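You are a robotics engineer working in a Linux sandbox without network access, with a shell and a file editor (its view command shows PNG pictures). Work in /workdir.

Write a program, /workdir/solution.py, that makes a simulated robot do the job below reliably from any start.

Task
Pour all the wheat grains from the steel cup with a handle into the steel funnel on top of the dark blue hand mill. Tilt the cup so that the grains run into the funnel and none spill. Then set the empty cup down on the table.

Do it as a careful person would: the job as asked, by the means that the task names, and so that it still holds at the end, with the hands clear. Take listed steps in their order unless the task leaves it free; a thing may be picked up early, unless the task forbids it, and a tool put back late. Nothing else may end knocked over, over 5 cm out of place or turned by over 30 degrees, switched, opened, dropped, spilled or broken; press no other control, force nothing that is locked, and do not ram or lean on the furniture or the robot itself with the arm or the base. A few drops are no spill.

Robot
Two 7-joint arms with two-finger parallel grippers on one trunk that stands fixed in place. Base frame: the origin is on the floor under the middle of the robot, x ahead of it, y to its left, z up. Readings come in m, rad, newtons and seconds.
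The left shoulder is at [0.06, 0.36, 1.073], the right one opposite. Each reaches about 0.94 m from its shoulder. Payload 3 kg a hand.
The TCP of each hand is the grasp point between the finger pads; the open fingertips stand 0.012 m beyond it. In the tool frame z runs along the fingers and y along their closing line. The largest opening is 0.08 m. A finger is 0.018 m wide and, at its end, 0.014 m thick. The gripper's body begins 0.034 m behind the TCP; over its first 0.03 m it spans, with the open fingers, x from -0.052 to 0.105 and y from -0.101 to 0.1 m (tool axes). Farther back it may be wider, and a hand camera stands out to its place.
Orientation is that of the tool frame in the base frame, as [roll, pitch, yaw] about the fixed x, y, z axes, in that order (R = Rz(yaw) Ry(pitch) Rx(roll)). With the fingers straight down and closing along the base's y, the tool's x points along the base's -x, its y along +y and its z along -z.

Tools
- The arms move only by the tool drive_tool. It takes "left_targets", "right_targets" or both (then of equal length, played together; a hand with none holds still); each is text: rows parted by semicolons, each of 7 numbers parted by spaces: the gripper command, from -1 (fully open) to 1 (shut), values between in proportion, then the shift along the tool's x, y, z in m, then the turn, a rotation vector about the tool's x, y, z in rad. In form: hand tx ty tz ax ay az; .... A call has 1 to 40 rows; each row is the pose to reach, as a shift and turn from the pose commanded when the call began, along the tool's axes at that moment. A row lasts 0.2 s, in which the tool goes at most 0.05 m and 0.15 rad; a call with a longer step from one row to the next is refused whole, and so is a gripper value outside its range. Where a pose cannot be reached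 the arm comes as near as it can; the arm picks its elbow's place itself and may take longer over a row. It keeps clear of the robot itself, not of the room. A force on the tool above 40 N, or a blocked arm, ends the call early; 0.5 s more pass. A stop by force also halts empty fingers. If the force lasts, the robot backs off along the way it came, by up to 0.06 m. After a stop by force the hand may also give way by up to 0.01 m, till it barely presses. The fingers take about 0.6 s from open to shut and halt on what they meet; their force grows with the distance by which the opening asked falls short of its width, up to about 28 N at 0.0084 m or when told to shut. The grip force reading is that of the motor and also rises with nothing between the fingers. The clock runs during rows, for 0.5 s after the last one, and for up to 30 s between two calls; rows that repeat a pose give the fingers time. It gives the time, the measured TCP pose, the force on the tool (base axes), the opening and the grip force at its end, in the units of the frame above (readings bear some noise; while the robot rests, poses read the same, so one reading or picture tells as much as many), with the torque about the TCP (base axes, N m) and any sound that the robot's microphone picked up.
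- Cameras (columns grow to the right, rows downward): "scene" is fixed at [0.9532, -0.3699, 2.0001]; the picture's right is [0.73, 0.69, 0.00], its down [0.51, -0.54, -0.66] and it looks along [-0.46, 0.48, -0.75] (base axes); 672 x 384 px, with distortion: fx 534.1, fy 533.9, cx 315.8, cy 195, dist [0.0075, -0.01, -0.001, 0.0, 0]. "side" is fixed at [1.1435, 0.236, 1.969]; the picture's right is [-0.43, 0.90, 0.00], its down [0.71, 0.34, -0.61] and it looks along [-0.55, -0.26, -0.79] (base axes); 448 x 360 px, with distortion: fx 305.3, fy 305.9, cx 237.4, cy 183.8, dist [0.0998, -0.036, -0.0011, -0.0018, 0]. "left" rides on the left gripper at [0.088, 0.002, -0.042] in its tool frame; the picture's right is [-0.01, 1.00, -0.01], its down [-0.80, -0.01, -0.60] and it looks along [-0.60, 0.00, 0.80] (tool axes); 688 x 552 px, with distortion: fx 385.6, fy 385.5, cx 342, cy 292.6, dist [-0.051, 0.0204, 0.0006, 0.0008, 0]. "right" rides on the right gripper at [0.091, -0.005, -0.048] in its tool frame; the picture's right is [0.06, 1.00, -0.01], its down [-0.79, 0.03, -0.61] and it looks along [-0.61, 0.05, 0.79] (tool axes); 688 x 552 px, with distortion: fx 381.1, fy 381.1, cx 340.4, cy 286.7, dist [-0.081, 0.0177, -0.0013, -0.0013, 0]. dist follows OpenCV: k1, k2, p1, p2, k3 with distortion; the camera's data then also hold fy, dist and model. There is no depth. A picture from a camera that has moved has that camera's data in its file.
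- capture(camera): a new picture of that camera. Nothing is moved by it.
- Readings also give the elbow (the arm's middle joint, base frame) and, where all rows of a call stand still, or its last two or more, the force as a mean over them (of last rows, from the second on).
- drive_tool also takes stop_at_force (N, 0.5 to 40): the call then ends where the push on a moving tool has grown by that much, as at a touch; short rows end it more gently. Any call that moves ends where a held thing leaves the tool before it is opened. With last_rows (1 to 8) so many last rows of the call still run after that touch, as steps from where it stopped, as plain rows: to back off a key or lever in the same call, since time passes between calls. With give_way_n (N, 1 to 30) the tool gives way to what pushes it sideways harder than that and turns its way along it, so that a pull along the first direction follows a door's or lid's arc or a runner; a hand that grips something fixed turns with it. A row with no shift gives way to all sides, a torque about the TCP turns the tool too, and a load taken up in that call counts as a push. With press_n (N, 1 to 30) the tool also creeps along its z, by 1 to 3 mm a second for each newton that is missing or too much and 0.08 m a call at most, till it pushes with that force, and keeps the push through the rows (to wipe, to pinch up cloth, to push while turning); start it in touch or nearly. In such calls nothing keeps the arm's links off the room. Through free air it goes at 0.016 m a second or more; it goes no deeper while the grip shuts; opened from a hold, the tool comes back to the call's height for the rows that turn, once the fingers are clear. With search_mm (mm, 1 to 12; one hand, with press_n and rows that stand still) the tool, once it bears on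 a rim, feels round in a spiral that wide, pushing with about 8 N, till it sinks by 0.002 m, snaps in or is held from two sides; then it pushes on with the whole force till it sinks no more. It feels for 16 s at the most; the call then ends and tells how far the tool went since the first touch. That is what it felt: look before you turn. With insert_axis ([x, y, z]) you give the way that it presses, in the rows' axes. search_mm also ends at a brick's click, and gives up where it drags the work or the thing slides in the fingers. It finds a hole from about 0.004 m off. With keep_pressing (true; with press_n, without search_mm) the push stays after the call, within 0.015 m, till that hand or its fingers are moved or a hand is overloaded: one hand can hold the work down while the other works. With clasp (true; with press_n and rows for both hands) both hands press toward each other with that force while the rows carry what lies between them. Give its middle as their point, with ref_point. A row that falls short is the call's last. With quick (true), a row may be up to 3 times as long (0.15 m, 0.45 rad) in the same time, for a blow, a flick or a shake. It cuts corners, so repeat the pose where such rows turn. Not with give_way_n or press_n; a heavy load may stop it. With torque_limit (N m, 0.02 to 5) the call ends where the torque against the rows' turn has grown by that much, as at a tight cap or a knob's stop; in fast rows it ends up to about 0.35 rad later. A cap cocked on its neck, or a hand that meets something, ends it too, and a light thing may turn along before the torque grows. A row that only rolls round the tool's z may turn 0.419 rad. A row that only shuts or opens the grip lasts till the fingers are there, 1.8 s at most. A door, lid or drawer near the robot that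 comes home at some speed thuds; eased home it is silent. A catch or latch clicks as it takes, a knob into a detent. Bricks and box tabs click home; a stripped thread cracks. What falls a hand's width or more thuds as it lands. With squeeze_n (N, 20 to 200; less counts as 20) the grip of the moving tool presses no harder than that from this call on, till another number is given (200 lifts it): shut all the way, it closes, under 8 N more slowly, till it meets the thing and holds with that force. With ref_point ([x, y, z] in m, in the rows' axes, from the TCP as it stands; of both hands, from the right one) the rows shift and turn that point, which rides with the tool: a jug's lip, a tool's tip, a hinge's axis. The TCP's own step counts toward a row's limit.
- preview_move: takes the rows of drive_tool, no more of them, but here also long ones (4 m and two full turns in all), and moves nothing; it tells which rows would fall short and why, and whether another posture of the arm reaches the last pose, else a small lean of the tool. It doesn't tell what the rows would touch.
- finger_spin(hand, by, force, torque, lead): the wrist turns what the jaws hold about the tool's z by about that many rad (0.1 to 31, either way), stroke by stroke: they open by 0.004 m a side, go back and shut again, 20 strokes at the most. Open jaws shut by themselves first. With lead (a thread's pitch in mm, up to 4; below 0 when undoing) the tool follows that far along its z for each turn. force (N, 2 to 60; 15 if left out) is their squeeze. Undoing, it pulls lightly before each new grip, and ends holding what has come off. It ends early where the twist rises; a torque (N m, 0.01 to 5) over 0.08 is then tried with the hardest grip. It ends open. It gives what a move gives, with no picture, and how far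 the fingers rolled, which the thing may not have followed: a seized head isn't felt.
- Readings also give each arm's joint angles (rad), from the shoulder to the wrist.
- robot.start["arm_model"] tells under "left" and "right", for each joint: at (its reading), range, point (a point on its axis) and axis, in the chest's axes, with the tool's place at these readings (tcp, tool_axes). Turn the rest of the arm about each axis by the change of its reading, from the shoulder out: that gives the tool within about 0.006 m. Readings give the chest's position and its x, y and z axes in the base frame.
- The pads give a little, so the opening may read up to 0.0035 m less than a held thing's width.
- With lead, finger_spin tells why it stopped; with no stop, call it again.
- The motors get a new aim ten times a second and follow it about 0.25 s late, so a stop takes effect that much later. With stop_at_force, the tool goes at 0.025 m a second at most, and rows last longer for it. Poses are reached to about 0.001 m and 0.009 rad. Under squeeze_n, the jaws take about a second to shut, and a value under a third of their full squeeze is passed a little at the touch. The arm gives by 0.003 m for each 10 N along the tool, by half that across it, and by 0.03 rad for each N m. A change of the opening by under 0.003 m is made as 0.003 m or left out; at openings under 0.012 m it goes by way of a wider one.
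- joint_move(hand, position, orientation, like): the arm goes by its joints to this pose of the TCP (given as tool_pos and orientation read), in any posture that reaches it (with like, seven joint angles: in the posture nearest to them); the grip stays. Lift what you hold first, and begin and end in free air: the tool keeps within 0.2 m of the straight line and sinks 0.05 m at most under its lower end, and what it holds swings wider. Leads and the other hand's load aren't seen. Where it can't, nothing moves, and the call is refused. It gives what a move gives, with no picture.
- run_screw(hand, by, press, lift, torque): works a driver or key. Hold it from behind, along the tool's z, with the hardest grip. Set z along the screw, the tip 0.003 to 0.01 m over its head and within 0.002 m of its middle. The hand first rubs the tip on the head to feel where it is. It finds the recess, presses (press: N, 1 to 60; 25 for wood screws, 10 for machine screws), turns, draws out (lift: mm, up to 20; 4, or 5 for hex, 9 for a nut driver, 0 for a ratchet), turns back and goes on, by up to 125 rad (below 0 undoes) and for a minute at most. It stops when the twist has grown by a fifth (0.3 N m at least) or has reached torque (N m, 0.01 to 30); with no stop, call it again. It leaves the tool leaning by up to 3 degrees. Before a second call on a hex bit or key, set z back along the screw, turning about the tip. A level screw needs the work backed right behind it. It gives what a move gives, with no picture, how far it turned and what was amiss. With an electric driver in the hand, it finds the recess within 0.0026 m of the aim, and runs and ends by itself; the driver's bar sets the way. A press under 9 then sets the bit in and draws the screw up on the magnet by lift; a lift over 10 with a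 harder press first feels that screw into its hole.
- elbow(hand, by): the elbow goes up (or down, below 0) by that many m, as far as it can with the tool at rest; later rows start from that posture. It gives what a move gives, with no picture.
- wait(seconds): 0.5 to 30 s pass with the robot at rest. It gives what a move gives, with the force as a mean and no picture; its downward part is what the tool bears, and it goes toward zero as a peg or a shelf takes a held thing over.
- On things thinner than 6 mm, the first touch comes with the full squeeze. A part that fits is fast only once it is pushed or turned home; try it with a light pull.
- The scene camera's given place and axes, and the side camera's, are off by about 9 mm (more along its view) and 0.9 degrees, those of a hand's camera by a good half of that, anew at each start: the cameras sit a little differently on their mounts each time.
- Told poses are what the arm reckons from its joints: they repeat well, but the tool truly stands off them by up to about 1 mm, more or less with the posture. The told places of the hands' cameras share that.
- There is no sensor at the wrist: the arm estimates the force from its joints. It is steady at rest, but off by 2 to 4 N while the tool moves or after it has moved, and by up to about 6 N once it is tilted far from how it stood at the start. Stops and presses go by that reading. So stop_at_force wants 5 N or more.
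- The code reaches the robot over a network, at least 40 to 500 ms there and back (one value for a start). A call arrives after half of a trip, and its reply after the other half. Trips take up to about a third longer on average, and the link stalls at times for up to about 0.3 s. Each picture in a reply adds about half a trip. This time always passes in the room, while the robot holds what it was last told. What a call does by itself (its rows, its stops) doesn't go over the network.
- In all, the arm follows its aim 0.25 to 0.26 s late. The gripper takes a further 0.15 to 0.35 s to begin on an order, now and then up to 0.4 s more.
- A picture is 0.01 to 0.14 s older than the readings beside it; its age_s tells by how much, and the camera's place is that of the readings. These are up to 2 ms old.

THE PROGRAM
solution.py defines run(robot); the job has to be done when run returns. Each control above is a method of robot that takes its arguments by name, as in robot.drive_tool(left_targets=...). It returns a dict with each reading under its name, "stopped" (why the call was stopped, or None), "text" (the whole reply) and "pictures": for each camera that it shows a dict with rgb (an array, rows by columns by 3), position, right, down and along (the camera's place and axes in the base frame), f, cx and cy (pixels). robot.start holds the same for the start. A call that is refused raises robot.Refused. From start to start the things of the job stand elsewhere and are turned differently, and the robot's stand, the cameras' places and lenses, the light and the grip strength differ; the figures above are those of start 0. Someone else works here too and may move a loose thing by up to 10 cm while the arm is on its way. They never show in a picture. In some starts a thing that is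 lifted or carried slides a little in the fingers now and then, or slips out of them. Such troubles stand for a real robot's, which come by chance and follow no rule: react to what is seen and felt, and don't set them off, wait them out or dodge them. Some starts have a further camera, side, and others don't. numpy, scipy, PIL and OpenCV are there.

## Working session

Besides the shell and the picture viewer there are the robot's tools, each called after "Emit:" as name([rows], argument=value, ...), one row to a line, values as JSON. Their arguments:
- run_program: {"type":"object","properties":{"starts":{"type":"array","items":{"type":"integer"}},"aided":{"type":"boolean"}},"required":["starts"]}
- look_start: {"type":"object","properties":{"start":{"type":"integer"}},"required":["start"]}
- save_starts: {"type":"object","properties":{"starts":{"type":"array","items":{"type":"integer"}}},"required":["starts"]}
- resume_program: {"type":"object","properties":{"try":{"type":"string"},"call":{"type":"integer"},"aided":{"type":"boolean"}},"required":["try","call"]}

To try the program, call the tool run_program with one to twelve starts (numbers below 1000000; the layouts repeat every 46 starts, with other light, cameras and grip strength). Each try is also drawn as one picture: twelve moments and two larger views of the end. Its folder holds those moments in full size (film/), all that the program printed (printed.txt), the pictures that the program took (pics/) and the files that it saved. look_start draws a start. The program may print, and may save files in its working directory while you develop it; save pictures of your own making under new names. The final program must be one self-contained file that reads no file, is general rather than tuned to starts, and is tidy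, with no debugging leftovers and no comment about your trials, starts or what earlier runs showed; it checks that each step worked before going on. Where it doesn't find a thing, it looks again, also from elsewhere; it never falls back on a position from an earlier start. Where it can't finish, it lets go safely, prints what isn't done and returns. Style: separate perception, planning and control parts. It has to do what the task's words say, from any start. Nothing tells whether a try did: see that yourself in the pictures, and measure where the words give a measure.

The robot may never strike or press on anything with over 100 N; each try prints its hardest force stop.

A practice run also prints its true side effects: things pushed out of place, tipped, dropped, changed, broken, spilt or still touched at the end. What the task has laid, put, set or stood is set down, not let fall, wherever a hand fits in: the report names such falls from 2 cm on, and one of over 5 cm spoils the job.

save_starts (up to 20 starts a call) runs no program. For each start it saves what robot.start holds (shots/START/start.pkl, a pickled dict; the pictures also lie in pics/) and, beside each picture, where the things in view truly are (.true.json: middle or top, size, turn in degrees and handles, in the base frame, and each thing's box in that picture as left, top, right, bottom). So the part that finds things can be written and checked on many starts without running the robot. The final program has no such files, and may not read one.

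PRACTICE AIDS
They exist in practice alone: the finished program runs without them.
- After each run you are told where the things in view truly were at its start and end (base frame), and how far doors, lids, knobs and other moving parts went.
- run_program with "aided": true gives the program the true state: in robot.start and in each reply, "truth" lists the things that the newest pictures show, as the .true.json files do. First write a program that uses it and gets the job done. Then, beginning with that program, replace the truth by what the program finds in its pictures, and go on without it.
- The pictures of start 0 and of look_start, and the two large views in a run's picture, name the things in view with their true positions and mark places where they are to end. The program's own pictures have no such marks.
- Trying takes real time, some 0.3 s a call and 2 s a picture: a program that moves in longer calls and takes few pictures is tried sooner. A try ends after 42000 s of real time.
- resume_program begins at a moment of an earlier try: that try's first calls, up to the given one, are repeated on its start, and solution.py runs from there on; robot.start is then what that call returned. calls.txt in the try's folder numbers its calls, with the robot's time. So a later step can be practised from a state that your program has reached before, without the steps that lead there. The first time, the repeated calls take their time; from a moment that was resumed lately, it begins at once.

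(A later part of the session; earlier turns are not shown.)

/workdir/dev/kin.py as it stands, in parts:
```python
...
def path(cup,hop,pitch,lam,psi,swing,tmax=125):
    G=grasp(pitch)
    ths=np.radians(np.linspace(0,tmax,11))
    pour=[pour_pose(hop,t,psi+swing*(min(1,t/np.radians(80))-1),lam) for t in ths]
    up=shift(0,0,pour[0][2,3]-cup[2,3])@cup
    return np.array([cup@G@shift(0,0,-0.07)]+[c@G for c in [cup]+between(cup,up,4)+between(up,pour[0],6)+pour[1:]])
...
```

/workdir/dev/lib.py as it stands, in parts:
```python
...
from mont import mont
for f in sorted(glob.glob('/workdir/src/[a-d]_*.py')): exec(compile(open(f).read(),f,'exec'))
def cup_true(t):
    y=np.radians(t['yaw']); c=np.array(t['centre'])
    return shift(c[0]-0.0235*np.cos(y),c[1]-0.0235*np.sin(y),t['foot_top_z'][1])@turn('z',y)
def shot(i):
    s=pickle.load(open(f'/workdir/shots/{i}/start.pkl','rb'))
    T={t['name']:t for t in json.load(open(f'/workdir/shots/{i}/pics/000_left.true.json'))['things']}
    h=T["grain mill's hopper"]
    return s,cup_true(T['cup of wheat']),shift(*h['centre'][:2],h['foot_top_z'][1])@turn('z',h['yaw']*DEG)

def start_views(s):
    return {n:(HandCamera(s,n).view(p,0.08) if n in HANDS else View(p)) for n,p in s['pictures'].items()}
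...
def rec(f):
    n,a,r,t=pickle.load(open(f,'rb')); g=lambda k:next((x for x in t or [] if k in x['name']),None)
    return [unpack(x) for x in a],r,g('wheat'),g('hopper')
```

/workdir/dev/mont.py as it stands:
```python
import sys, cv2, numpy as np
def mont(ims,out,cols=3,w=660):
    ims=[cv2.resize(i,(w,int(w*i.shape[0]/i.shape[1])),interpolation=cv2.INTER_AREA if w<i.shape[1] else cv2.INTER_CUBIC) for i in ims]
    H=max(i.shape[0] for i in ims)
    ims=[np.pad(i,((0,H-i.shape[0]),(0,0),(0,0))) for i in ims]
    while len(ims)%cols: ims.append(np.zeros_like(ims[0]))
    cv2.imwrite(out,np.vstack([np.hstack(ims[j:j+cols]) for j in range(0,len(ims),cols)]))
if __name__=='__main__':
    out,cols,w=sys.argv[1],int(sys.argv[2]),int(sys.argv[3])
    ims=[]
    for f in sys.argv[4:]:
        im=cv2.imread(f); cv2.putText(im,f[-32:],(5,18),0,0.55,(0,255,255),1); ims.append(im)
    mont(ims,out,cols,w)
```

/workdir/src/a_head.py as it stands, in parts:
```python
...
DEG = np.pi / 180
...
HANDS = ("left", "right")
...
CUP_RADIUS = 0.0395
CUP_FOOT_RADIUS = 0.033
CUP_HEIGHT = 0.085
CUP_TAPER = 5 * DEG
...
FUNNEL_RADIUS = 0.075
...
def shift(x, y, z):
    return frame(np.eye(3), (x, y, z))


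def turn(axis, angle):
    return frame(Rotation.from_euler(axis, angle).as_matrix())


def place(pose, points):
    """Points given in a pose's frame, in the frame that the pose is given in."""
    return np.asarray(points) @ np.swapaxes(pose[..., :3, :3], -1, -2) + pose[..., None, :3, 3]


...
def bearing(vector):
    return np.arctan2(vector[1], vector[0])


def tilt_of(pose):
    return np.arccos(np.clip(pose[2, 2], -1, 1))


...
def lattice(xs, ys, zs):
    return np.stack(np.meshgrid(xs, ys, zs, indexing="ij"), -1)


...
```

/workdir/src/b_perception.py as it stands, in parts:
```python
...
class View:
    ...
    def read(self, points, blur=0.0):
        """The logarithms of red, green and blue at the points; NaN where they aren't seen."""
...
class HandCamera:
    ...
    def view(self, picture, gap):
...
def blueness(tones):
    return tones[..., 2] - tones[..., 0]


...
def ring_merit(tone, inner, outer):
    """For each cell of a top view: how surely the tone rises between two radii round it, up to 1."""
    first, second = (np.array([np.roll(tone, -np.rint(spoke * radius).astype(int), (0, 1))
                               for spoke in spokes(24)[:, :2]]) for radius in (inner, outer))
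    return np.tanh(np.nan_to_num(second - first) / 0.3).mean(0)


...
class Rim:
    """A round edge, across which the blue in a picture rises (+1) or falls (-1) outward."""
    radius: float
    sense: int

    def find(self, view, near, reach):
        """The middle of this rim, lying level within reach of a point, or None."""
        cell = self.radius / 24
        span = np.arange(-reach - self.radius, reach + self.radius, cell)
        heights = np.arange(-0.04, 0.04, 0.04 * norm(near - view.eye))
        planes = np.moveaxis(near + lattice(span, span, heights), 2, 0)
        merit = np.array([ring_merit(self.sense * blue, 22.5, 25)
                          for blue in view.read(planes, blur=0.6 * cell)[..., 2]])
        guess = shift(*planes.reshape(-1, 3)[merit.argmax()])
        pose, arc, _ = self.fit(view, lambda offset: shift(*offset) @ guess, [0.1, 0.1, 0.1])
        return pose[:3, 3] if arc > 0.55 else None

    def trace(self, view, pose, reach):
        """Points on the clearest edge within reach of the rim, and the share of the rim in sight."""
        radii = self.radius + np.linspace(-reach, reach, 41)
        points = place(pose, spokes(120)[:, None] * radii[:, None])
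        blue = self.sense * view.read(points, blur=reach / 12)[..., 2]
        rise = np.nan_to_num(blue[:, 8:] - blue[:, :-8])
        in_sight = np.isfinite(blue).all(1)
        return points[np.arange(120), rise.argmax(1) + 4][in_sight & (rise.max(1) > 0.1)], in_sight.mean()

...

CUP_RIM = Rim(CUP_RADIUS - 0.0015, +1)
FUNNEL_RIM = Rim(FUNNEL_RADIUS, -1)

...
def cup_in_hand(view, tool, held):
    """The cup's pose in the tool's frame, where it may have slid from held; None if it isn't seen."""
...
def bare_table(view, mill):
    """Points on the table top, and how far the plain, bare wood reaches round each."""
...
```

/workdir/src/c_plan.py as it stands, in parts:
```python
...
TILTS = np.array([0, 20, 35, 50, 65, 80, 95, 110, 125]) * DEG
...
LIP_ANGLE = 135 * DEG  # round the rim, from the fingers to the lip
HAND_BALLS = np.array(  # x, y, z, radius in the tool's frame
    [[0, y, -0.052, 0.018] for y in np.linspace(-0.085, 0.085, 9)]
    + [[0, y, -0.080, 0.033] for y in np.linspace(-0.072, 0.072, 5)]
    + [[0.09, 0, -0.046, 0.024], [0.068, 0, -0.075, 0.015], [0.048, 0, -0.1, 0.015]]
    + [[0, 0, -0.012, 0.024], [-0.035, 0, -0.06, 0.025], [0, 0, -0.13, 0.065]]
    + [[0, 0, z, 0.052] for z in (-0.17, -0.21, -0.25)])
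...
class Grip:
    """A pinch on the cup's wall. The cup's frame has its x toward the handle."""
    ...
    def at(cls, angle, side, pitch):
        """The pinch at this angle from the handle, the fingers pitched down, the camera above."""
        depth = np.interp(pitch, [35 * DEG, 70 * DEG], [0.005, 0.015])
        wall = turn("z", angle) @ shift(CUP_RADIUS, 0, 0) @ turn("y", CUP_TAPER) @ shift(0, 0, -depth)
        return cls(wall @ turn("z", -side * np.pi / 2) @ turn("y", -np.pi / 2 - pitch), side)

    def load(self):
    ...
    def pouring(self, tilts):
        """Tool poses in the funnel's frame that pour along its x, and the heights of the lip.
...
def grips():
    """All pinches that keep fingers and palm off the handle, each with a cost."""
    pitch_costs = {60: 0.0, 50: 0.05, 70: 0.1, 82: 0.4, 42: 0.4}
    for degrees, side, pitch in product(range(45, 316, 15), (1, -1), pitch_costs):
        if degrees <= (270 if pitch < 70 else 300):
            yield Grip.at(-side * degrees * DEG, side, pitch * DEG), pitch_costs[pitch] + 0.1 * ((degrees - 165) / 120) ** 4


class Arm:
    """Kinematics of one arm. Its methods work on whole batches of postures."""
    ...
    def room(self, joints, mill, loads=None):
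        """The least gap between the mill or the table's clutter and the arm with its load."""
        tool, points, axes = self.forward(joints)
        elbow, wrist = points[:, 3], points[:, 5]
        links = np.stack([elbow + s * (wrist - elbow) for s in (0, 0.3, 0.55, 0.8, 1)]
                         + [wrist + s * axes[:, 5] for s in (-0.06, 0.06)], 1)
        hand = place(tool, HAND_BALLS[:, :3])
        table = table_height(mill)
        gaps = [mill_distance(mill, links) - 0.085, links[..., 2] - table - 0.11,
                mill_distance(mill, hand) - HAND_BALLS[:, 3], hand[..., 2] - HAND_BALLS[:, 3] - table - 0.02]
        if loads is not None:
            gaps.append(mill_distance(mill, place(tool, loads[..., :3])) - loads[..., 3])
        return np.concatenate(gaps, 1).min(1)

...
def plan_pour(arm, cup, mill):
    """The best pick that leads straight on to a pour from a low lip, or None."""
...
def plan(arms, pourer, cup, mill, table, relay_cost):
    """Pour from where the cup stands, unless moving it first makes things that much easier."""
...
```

View /workdir/viz/m.png

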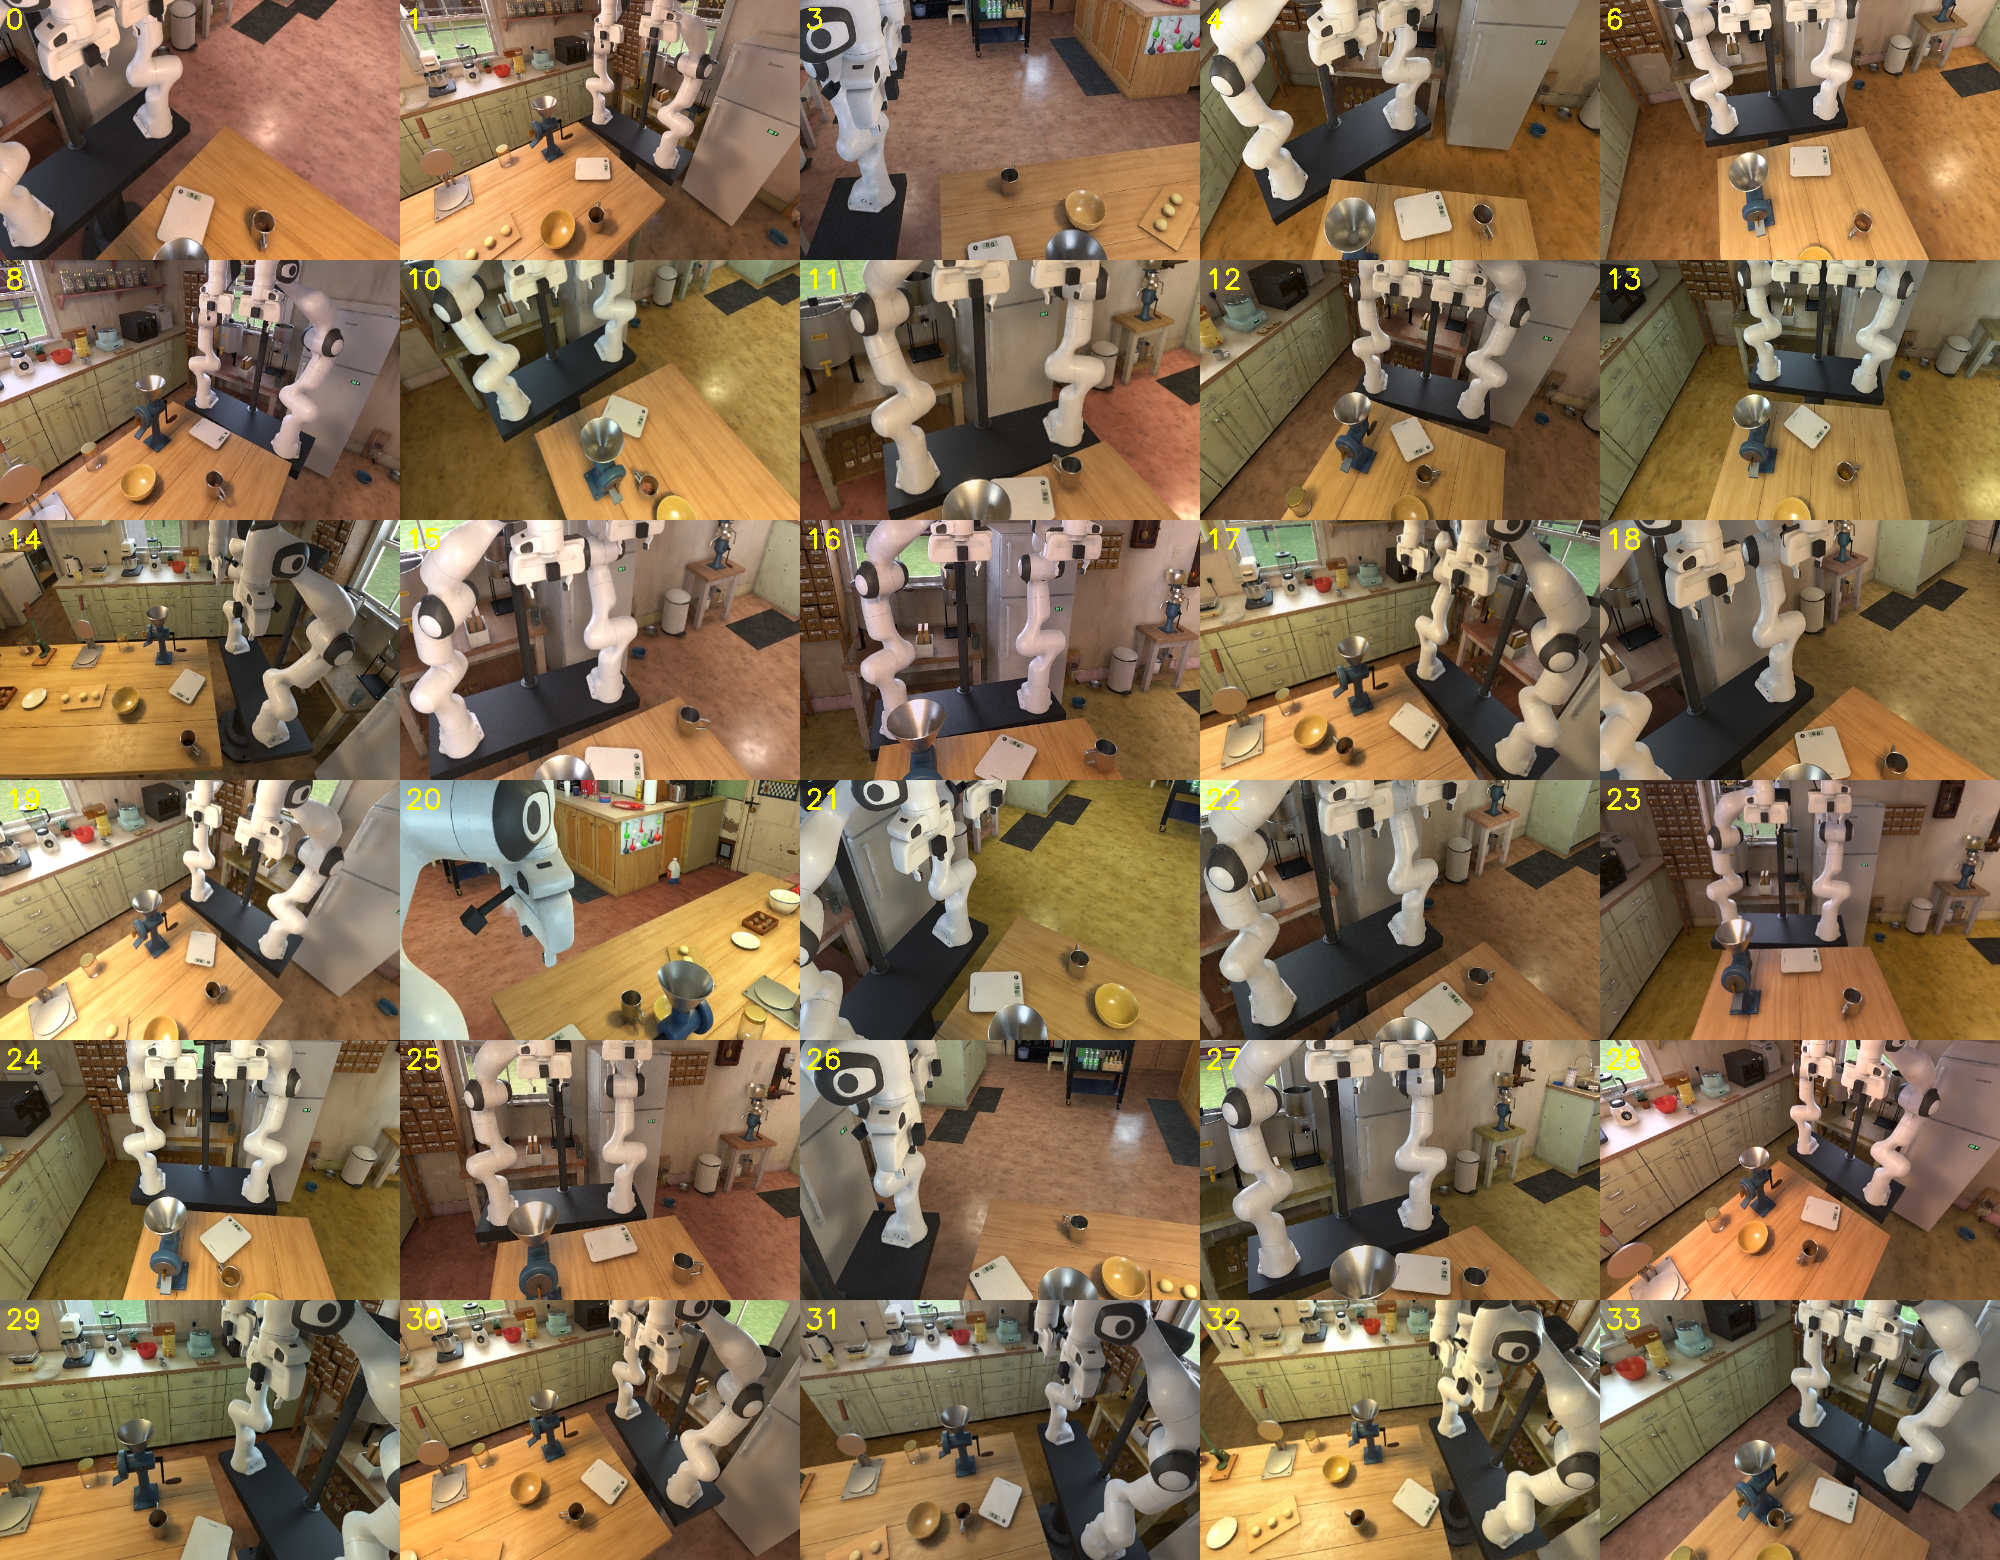

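```bash
cd /workdir && cp -r src dev/src_009 && python3 - <<'EOF'
import re
def sub(f,a,b):
    s=open(f).read(); assert s.count(a)==1,(f,a,s.count(a)); open(f,'w').write(s.replace(a,b))
A,B,C,D=['src/'+n+'.py' for n in ('a_head','b_perception','c_plan','d_control')]
sub(A,"CUP_FOOT_RADIUS = 0.033\n","CUP_INNER_RADIUS = 0.0364\nCUP_FOOT_RADIUS = 0.033\n")
sub(B,"CUP_RIM = Rim(CUP_RADIUS - 0.0015, +1)","CUP_RIM = Rim(CUP_INNER_RADIUS, +1)")
sub(C,'''        """The pinch at this angle from the handle, the fingers pitched down, the camera above."""
        depth = np.interp(pitch, [35 * DEG, 70 * DEG], [0.005, 0.015])
        wall = turn("z", angle) @ shift(CUP_RADIUS, 0, 0) @ turn("y", CUP_TAPER) @ shift(0, 0, -depth)
        return cls(wall @ turn("z", -side * np.pi / 2) @ turn("y", -np.pi / 2 - pitch), side)
''','''        """The pinch at this angle from the handle: fingers pitched down, as deep as the palm allows."""
        depth = 0.034 * np.sin(pitch) - 0.019 * np.cos(pitch) - 0.002
        wall = turn("z", angle) @ shift(CUP_INNER_RADIUS, -0.001 * side, 0) @ turn("y", CUP_TAPER)
        return cls(wall @ shift(0, 0, -depth) @ turn("yz", [-np.pi / 2 - pitch, -side * np.pi / 2]), side)
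''')
sub(C,'''    """All pinches that keep fingers and palm off the handle, each with a cost."""
    pitch_costs = {60: 0.0, 50: 0.05, 70: 0.1, 82: 0.4, 42: 0.4}
    for degrees, side, pitch in product(range(45, 316, 15), (1, -1), pitch_costs):
        if degrees <= (270 if pitch < 70 else 300):
            yield Grip.at(-side * degrees * DEG, side, pitch * DEG), pitch_costs[pitch] + 0.1 * ((degrees - 165) / 120) ** 4
''','''    """The pinches at which the pads lie flat on the wall, each with a cost.

    A pinch holds best when it is deep and the handle's weight doesn't twist it.
    """
    angle_costs = {54: 0.3, 90: 0.08, 126: 0.0, 162: 0.0, 198: 0.04, 234: 0.15, 270: 0.5}
    pitch_costs = {48: 0.45, 54: 0.12, 60: 0.04, 68: 0.0, 80: 0.05}
    for angle, side, pitch in product(angle_costs, (1, -1), pitch_costs):
        yield Grip.at(-side * angle * DEG, side, pitch * DEG), angle_costs[angle] + pitch_costs[pitch]
''')
sub(C,'''HAND_BALLS = np.array(  # x, y, z, radius in the tool's frame
    [[0, y''','''HAND_BALLS = np.array(  # x, y, z, radius in the tool's frame; the fingers come first
    [[0, 0, -0.012, 0.024]]
    + [[0, y''')
sub(C,"    + [[0, 0, -0.012, 0.024], [-0.035","    + [[-0.035")
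sub(C,"hand[..., 2] - HAND_BALLS[:, 3] - table - 0.02]","hand[:, 1:, 2] - HAND_BALLS[1:, 3] - table - 0.02]")
EOF
cat > dev/t_plan.py <<'EOF'
from lib import *
def d(p): return p and '%s ease %.2f cost %.2f side %2d pitch %d ang %d'%(p.arm.name[0],p.ease,p.cost,p.grip.side,round(np.arcsin(-p.grip.tool[2,2])/DEG),round(-p.grip.side*bearing(p.grip.tool[:3,3])/DEG)%360)+(' drop %.3f'%p.grip.pouring(TILTS[-4:-1])[1].max() if p.spot is None else ' spot %s'%p.spot[:2,3].round(2))
for i in map(int,sys.argv[1:]):
    s,cup,mill=shot(i); arms=[Arm(s,n) for n in HANDS]; table=bare_table(start_views(s)['left'],mill)
    t=time.time(); p=plan(arms,arms[1],cup,mill,table,0.2); t=time.time()-t
    print('%2d %4.1fs'%(i,t),d(p),'=>' if p and p.spot is not None else '',d(plan_pour(arms[1],p.spot,mill)) if p and p.spot is not None else '', '(direct: %s)'%d(plan_pour(arms[1],cup,mill)) if p and p.spot is not None else '',flush=True)
EOF
export OMP_NUM_THREADS=1 OPENBLAS_NUM_THREADS=1; (python3 dev/t_plan.py $(seq 0 16) > /tmp/a.txt & python3 dev/t_plan.py $(seq 17 33) > /tmp/b.txt; wait); cat /tmp/a.txt /tmp/b.txt
```

```text
 0  6.6s l ease 1.00 cost 0.35 side  1 pitch 67 ang 164 spot [0.47 0.32] => r ease 1.00 cost 0.13 side -1 pitch 60 ang 200 drop 0.035 (direct: None)
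 1  1.7s l ease 1.00 cost 0.50 side -1 pitch 79 ang 236 spot [0.46 0.  ] => r ease 1.00 cost 0.15 side  1 pitch 60 ang 200 drop 0.035 (direct: None)
 2  0.6s r ease 1.00 cost 0.12 side -1 pitch 60 ang 200 drop 0.035   
 3  6.6s l ease 1.00 cost 0.37 side  1 pitch 67 ang 164 spot [0.46 0.16] => r ease 1.00 cost 0.12 side -1 pitch 60 ang 200 drop 0.035 (direct: r ease 1.00 cost 0.39 side -1 pitch 60 ang 56 drop 0.035)
 4  2.4s l ease 1.00 cost 0.37 side -1 pitch 67 ang 200 spot [ 0.78 -0.  ] => r ease 1.00 cost 0.13 side -1 pitch 60 ang 200 drop 0.035 (direct: None)
 5 10.4s l ease 1.00 cost 0.37 side  1 pitch 79 ang 164 spot [ 0.46 -0.08] => r ease 1.00 cost 0.13 side -1 pitch 60 ang 200 drop 0.035 (direct: None)
 6  2.3s l ease 1.00 cost 0.34 side -1 pitch 67 ang 200 spot [0.66 0.06] => r ease 1.00 cost 0.11 side -1 pitch 60 ang 200 drop 0.035 (direct: None)
 7  2.1s l ease 1.00 cost 0.32 side  1 pitch 67 ang 128 spot [ 0.63 -0.05] => r ease 1.00 cost 0.11 side -1 pitch 60 ang 200 drop 0.035 (direct: None)
 8  3.3s l ease 1.00 cost 0.37 side  1 pitch 60 ang 164 spot [0.38 0.26] => r ease 1.00 cost 0.11 side -1 pitch 60 ang 200 drop 0.035 (direct: r ease 1.00 cost 0.40 side -1 pitch 60 ang 56 drop 0.035)
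 9  1.9s l ease 0.96 cost 0.36 side  1 pitch 67 ang 200 spot [0.38 0.26] => r ease 1.00 cost 0.11 side -1 pitch 60 ang 200 drop 0.035 (direct: r ease 0.78 cost 0.46 side -1 pitch 54 ang 56 drop 0.035)
10 19.5s l ease 1.00 cost 0.54 side -1 pitch 54 ang 236 spot [ 0.64 -0.03] => r ease 1.00 cost 0.18 side -1 pitch 54 ang 200 drop 0.035 (direct: None)
11  0.9s r ease 1.00 cost 0.19 side -1 pitch 67 ang 200 drop 0.040   
12  4.4s l ease 1.00 cost 0.34 side  1 pitch 67 ang 164 spot [0.44 0.22] => r ease 1.00 cost 0.11 side -1 pitch 60 ang 200 drop 0.035 (direct: r ease 0.12 cost 0.58 side -1 pitch 79 ang 92 drop 0.052)
13  3.8s l ease 1.00 cost 0.34 side  1 pitch 67 ang 164 spot [0.46 0.2 ] => r ease 1.00 cost 0.10 side -1 pitch 60 ang 200 drop 0.035 (direct: None)
14  6.5s l ease 1.00 cost 0.34 side  1 pitch 67 ang 164 spot [0.42 0.24] => r ease 1.00 cost 0.11 side -1 pitch 60 ang 200 drop 0.035 (direct: None)
15  5.1s l ease 1.00 cost 0.42 side -1 pitch 67 ang 236 spot [0.4  0.01] => r ease 1.00 cost 0.12 side -1 pitch 60 ang 200 drop 0.035 (direct: None)
16  1.8s l ease 1.00 cost 0.32 side  1 pitch 67 ang 164 spot [0.43 0.25] => r ease 1.00 cost 0.11 side -1 pitch 60 ang 200 drop 0.035 (direct: None)
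17  3.9s l ease 0.98 cost 0.36 side  1 pitch 60 ang 128 spot [0.44 0.21] => r ease 1.00 cost 0.11 side -1 pitch 60 ang 200 drop 0.035 (direct: None)
18  2.5s l ease 1.00 cost 0.36 side  1 pitch 79 ang 164 spot [0.65 0.02] => r ease 1.00 cost 0.11 side -1 pitch 60 ang 200 drop 0.035 (direct: None)
19  3.0s l ease 1.00 cost 0.33 side  1 pitch 67 ang 164 spot [0.43 0.24] => r ease 1.00 cost 0.11 side -1 pitch 60 ang 200 drop 0.035 (direct: None)
20  1.4s l ease 1.00 cost 0.37 side  1 pitch 79 ang 128 spot [0.65 0.11] => r ease 1.00 cost 0.13 side -1 pitch 60 ang 200 drop 0.035 (direct: None)
21  2.3s l ease 1.00 cost 0.35 side  1 pitch 67 ang 128 spot [0.66 0.03] => r ease 1.00 cost 0.11 side -1 pitch 60 ang 200 drop 0.035 (direct: None)
22  2.7s r ease 1.00 cost 0.40 side -1 pitch 60 ang 56 drop 0.035   
23  2.0s l ease 1.00 cost 0.34 side  1 pitch 67 ang 128 spot [0.64 0.12] => r ease 1.00 cost 0.12 side -1 pitch 60 ang 200 drop 0.035 (direct: None)
24  1.7s r ease 1.00 cost 0.31 side -1 pitch 54 ang 236 drop 0.035   
25  2.9s l ease 1.00 cost 0.38 side  1 pitch 67 ang 128 spot [0.66 0.12] => r ease 1.00 cost 0.14 side -1 pitch 60 ang 200 drop 0.035 (direct: None)
26  1.3s l ease 1.00 cost 0.38 side  1 pitch 60 ang 200 spot [0.53 0.21] => r ease 1.00 cost 0.11 side -1 pitch 60 ang 200 drop 0.035 (direct: None)
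27  4.2s l ease 1.00 cost 0.36 side  1 pitch 67 ang 128 spot [0.64 0.03] => r ease 1.00 cost 0.12 side -1 pitch 60 ang 200 drop 0.035 (direct: r ease 0.89 cost 0.39 side -1 pitch 60 ang 56 drop 0.035)
28  4.0s l ease 1.00 cost 0.34 side  1 pitch 67 ang 164 spot [0.44 0.03] => r ease 1.00 cost 0.13 side -1 pitch 60 ang 200 drop 0.035 (direct: None)
29  6.0s l ease 1.00 cost 0.35 side -1 pitch 67 ang 164 spot [ 0.41 -0.07] => r ease 1.00 cost 0.12 side  1 pitch 60 ang 200 drop 0.035 (direct: r ease 0.06 cost 0.20 side -1 pitch 54 ang 200 drop 0.035)
30  4.0s l ease 1.00 cost 0.34 side  1 pitch 67 ang 164 spot [0.42 0.03] => r ease 1.00 cost 0.13 side -1 pitch 60 ang 200 drop 0.035 (direct: None)
31  5.6s l ease 1.00 cost 0.38 side  1 pitch 67 ang 164 spot [0.44 0.3 ] => r ease 1.00 cost 0.14 side -1 pitch 60 ang 200 drop 0.035 (direct: r ease 0.66 cost 0.39 side -1 pitch 60 ang 56 drop 0.035)
32  2.7s l ease 1.00 cost 0.35 side  1 pitch 79 ang 164 spot [0.65 0.02] => r ease 1.00 cost 0.11 side -1 pitch 60 ang 200 drop 0.035 (direct: None)
33 14.1s l ease 0.60 cost 0.79 side -1 pitch 54 ang 272 spot [ 0.46 -0.02] => r ease 0.89 cost 0.14 side -1 pitch 60 ang 200 drop 0.035 (direct: None)
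```

```bash
cd /workdir && grep -E 'SEE [0-9] ' runs/009_start2/log.txt runs/008_start*/log.txt | head -20; cat > /tmp/t.py <<'EOF'
import sys; sys.path.insert(0,'/workdir/dev')
from lib import *
ims=[]
for f in sorted(glob.glob('/workdir/runs/009_*/rec/*_find.pkl')):
    a,r,c,h=rec(f)
    if a[0].radius<0.05: continue
    v=a[1]; top=np.array([*h['centre'][:2],h['foot_top_z'][1]])
    P=top+lattice(np.linspace(-.11,.11,440),np.linspace(-.11,.11,440),[0])[:,:,0]
    t=v.read(P); t=np.nan_to_num(t,nan=3)
    ims+=[(np.exp(t)-10).clip(0,255).astype(np.uint8)[...,::-1].copy()]+[cv2.cvtColor(x.clip(0,255).astype(np.uint8),cv2.COLOR_GRAY2BGR) for x in ((t[...,2]-3)*100,(blueness(t)+0.8)*250)]
mont(ims,'/workdir/viz/m.png',6,320)
EOF
python3 /tmp/t.py
```

```text
runs/009_start2/log.txt:  11.0 SEE 1 find [ 0.675 -0.15   1.216] funnel err [ 4.5 -1.8 -2.1]
runs/009_start2/log.txt:  14.9 SEE 2 bare_table 
runs/009_start2/log.txt:  14.9 SEE 3 locate_cups 
runs/009_start2/log.txt:  17.7 SEE 4 find [0.619 0.182 0.93 ] cup err [  1.9   1.9 -10.5]
runs/009_start2/log.txt:  17.7 SEE 5 cup_pose yaw -87 true -86.0
runs/009_start2/log.txt:  30.6 SEE 6 find [0.624 0.18  0.932] cup err [ 7.1  0.  -8.3]
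runs/009_start2/log.txt:  33.0 SEE 7 find [0.62  0.18  0.936] cup err [ 2.6 -0.6 -4. ]
runs/009_start2/log.txt:  38.3 SEE 8 cup_in_hand tilt 0.9 true 0 rot [-0.8 -0.8  0. ] pos [-35.2 -13.4  -9.1]
runs/009_start2/log.txt:  41.1 SEE 9 cup_in_hand tilt 0.3 true 0 rot [0.3 0.7 0. ] pos [-35.3 -13.2  -9.7]
```

View /workdir/viz/m.png

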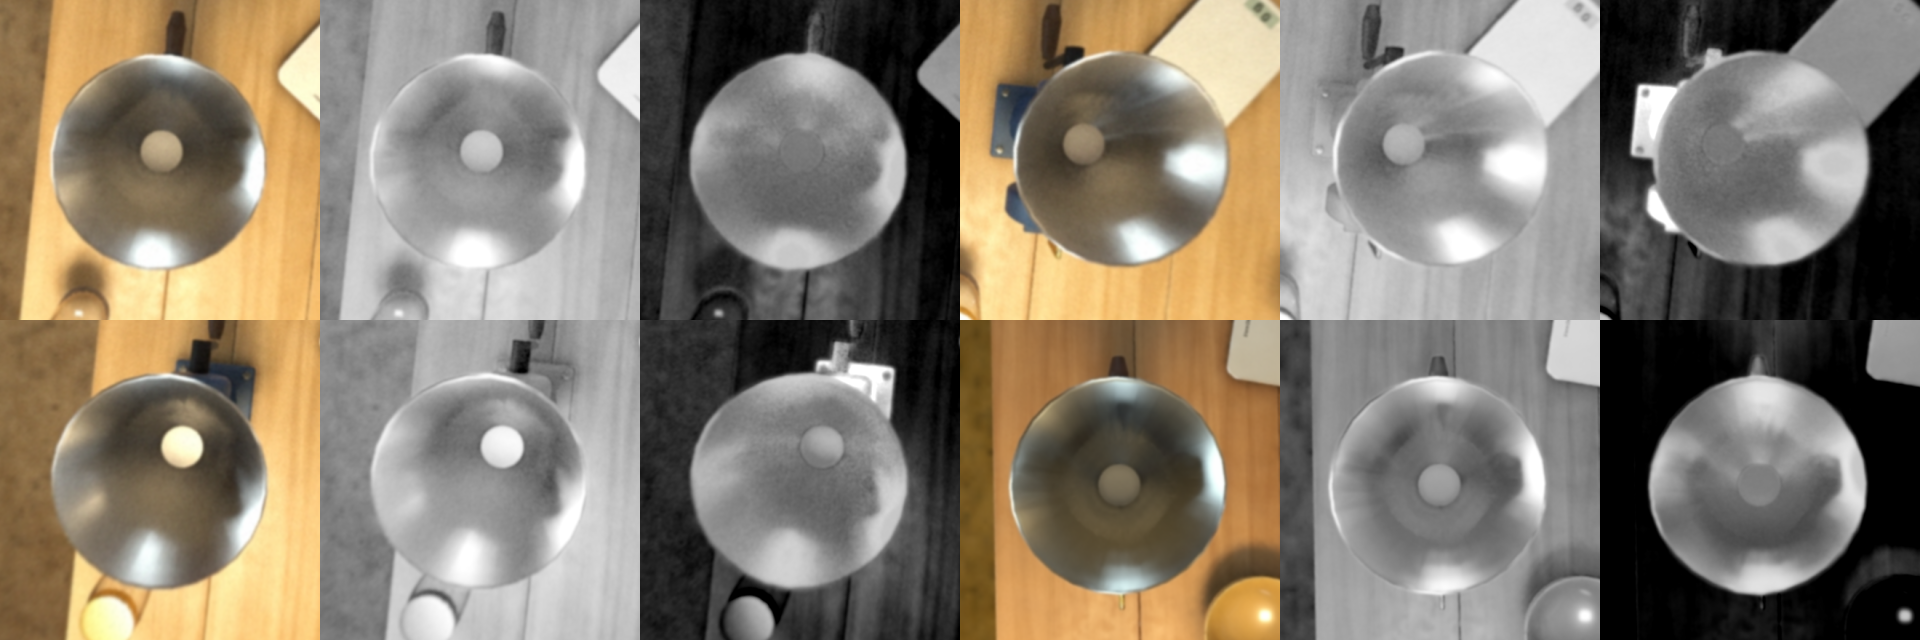

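```bash
cd /workdir && cat > dev/ed.py <<'EOF'
def sub(f,a,b):
    s=open(f).read(); assert s.count(a)==1,(f,a,s.count(a)); open(f,'w').write(s.replace(a,b))
def cut(f,a,b,new):
    s=open(f).read(); assert s.count(a)==1,(a,s.count(a)); i=s.index(a); j=s.index(b,i) if b else len(s); open(f,'w').write(s[:i]+new+s[j:])
A,B,C,D=['/workdir/src/'+n+'.py' for n in ('a_head','b_perception','c_plan','d_control')]
EOF
cd dev && python3 - <<'EOF'
from ed import *
sub(B,'''    """A round edge, across which the blue in a picture rises (+1) or falls (-1) outward."""
    radius: float
    sense: int
''','''    """A round edge, across which a certain mix of red, green and blue rises outward."""
    radius: float
    mix: tuple
''')
sub(B,'''        merit = np.array([ring_merit(self.sense * blue, 22.5, 25)
                          for blue in view.read(planes, blur=0.6 * cell)[..., 2]])
''','''        merit = np.array([ring_merit(tone, 22.5, 25) for tone in view.read(planes, blur=0.6 * cell) @ self.mix])
''')
sub(B,'''        blue = self.sense * view.read(points, blur=reach / 12)[..., 2]
        rise = np.nan_to_num(blue[:, 8:] - blue[:, :-8])
        in_sight = np.isfinite(blue).all(1)
''','''        tone = view.read(points, blur=reach / 12) @ self.mix
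        rise = np.nan_to_num(tone[:, 8:] - tone[:, :-8])
        in_sight = np.isfinite(tone).all(1)
''')
sub(B,"Rim(CUP_INNER_RADIUS, +1)","Rim(CUP_INNER_RADIUS, (0, 0, 1))  # from the dark inside to the bright steel")
sub(B,"Rim(FUNNEL_RADIUS, -1)","Rim(FUNNEL_RADIUS - 0.001, (1, 0, -1))  # from grey steel to reddish wood")
EOF
cat > t_eval.py <<'EOF'
from lib import *
np.set_printoptions(precision=1,suppress=True,linewidth=200)
what=sys.argv[1]
for f in sorted(sum((glob.glob(f'/workdir/runs/{r}*/rec/*_{"find" if what in("funnel","cup") else what}.pkl') for r in sys.argv[2:]),[])):
    a,r,c,h=rec(f); tag=f.split('/')[3]+':'+f.split('/')[-1][:3]
    if what=='funnel' and a[0].radius>0.05 and h:
        n=a[0].find(*a[1:]); print(tag,None if n is None else (n-[*h['centre'][:2],h['foot_top_z'][1]])*1000)
    if what=='cup' and a[0].radius<0.05 and c:
        n=a[0].find(*a[1:]); print(tag,'dist %.2f'%norm(a[1].eye-a[2]),None if n is None else (n-cup_true(c)[:3,3])*1000)
    if what=='cup_in_hand' and c:
        n=cup_in_hand(*a)
        print(tag,'true tilt',c['tilt'],None if n is None else 'tilt err %.1f centre err %s tool in cup %s'%(tilt_of(a[1]@n)/DEG-c['tilt'],(place(a[1]@n,[[0.0235,0,-0.0425]])[0]-c['centre'])*1000,inv(n)[:3,3]*1000))
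EOF
python3 t_eval.py funnel 009; python3 t_eval.py cup 009; python3 t_eval.py cup_in_hand 009
```

```text
009_start1:001 [ 1.3 -1.1 -1. ]
009_start1:002 [-1.2 -0.3  1.2]
009_start1:003 [-0.1 -0.5  0.9]
009_start2:001 [ 3.6 -1.4  1.9]
009_start1:006 dist 0.25 [-1.6  2.8 -1. ]
009_start1:008 dist 0.25 [ 4.  -1.2 -1.2]
009_start1:009 dist 0.15 [ 2.2 -1.4  0.2]
009_start1:013 dist 0.25 [-2.3  3.7 -0.4]
009_start1:015 dist 0.25 [ 3.4 -0.1 -1.6]
009_start1:016 dist 0.15 [ 1.8 -0.4 -0.1]
009_start1:024 dist 0.25 [ 0.6 -1.7 -1.4]
009_start1:026 dist 0.25 [-0.4 -2.2 -1. ]
009_start1:027 dist 0.15 [ 0.  -1.3  0.5]
009_start1:040 dist 0.25 [ 0.4 -2.1 -1. ]
009_start2:004 dist 0.25 [2.  2.  0.4]
009_start2:006 dist 0.26 [2.9 1.3 1.6]
009_start2:007 dist 0.15 [1.9 1.4 1.8]
009_start2:020 dist 0.25 [2.5 2.5 0.2]
009_start1:010 true tilt 1 tilt err 0.3 centre err [-0.8 -0.2 -0.2] tool in cup [-36.   -3.6 -14.8]
009_start1:017 true tilt 1 tilt err -0.9 centre err [-1.3 -0.4 -0.5] tool in cup [-35.7   4.5 -14.6]
009_start1:018 true tilt 2 tilt err -1.0 centre err [-1.  -0.7 -0.9] tool in cup [-36.2   5.4 -13.3]
009_start1:019 true tilt 2 tilt err -0.5 centre err [-1.2 -0.7 -0.5] tool in cup [-35.8   5.5 -14.2]
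009_start1:020 true tilt 2 tilt err 1.6 centre err [2.6 2.1 0.2] tool in cup [-35.3   6.3 -15.6]
009_start1:021 true tilt 5 tilt err -4.8 centre err [1.8 1.7 0.4] tool in cup [-35.5   5.7 -16.2]
009_start1:028 true tilt 0 tilt err 1.1 centre err [0.9 0.9 1.3] tool in cup [-14.5 -33.  -14.6]
009_start1:029 true tilt 7 tilt err 0.5 centre err [3.6 0.2 1.1] tool in cup [-15.3 -32.8  -1.3]
009_start1:030 true tilt 10 None
009_start1:031 true tilt 22 tilt err -0.3 centre err [2.6 0.2 1.4] tool in cup [-16.1 -32.8   1.6]
009_start1:032 true tilt 61 tilt err -0.5 centre err [ 0.9 -1.1  1.5] tool in cup [-16.7 -33.2   4.9]
009_start1:033 true tilt 94 tilt err -0.7 centre err [ 1.6 -3.7  1. ] tool in cup [-14.9 -32.    3.4]
009_start1:034 true tilt 125 tilt err -0.3 centre err [ 2.6 -4.3 -0.6] tool in cup [-14.7 -31.5   2. ]
009_start1:035 true tilt 6 tilt err -0.7 centre err [ 0.1  0.8 -0.2] tool in cup [-18.1 -33.6   8.2]
009_start1:036 true tilt 2 tilt err -1.1 centre err [1.3 1.1 1.7] tool in cup [-16.5 -32.4   6.7]
009_start1:037 true tilt 2 tilt err -0.0 centre err [ 1.4 -0.7 -0. ] tool in cup [-17.3 -32.8   7.3]
009_start2:008 true tilt 0 tilt err 0.7 centre err [-1.   0.3  1.5] tool in cup [-33.  -14.4 -13.4]
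009_start2:009 true tilt 0 tilt err 1.2 centre err [-0.7 -0.9  0.7] tool in cup [-33.7 -14.8 -11.9]
009_start2:010 true tilt 1 tilt err -0.6 centre err [-0.9  0.9  1. ] tool in cup [-33.2 -14.3 -12.6]
009_start2:011 true tilt 35 tilt err 0.0 centre err [-1.8  2.5  0.9] tool in cup [-33.9 -15.1 -10.1]
009_start2:012 true tilt 65 tilt err -0.0 centre err [-0.4  1.7  2.1] tool in cup [-33.7 -14.1 -12.4]
009_start2:013 true tilt 93 tilt err -0.3 centre err [-1.4 -0.7  0.3] tool in cup [-33.5 -13.7 -13.5]
009_start2:014 true tilt 125 tilt err -0.3 centre err [-1.6 -1.  -0.5] tool in cup [-32.3 -13.8 -13.7]
009_start2:015 true tilt 2 tilt err -0.8 centre err [ 0.4 -2.   0.2] tool in cup [-33.9 -13.7 -10.2]
009_start2:016 true tilt 1 tilt err 6.3 centre err [ 1.4 -4.4  2.2] tool in cup [-32.9 -16.1  -5.1]
009_start2:017 true tilt 2 tilt err -1.2 centre err [4.1 1.9 3. ] tool in cup [-31.2 -14.  -12. ]
```

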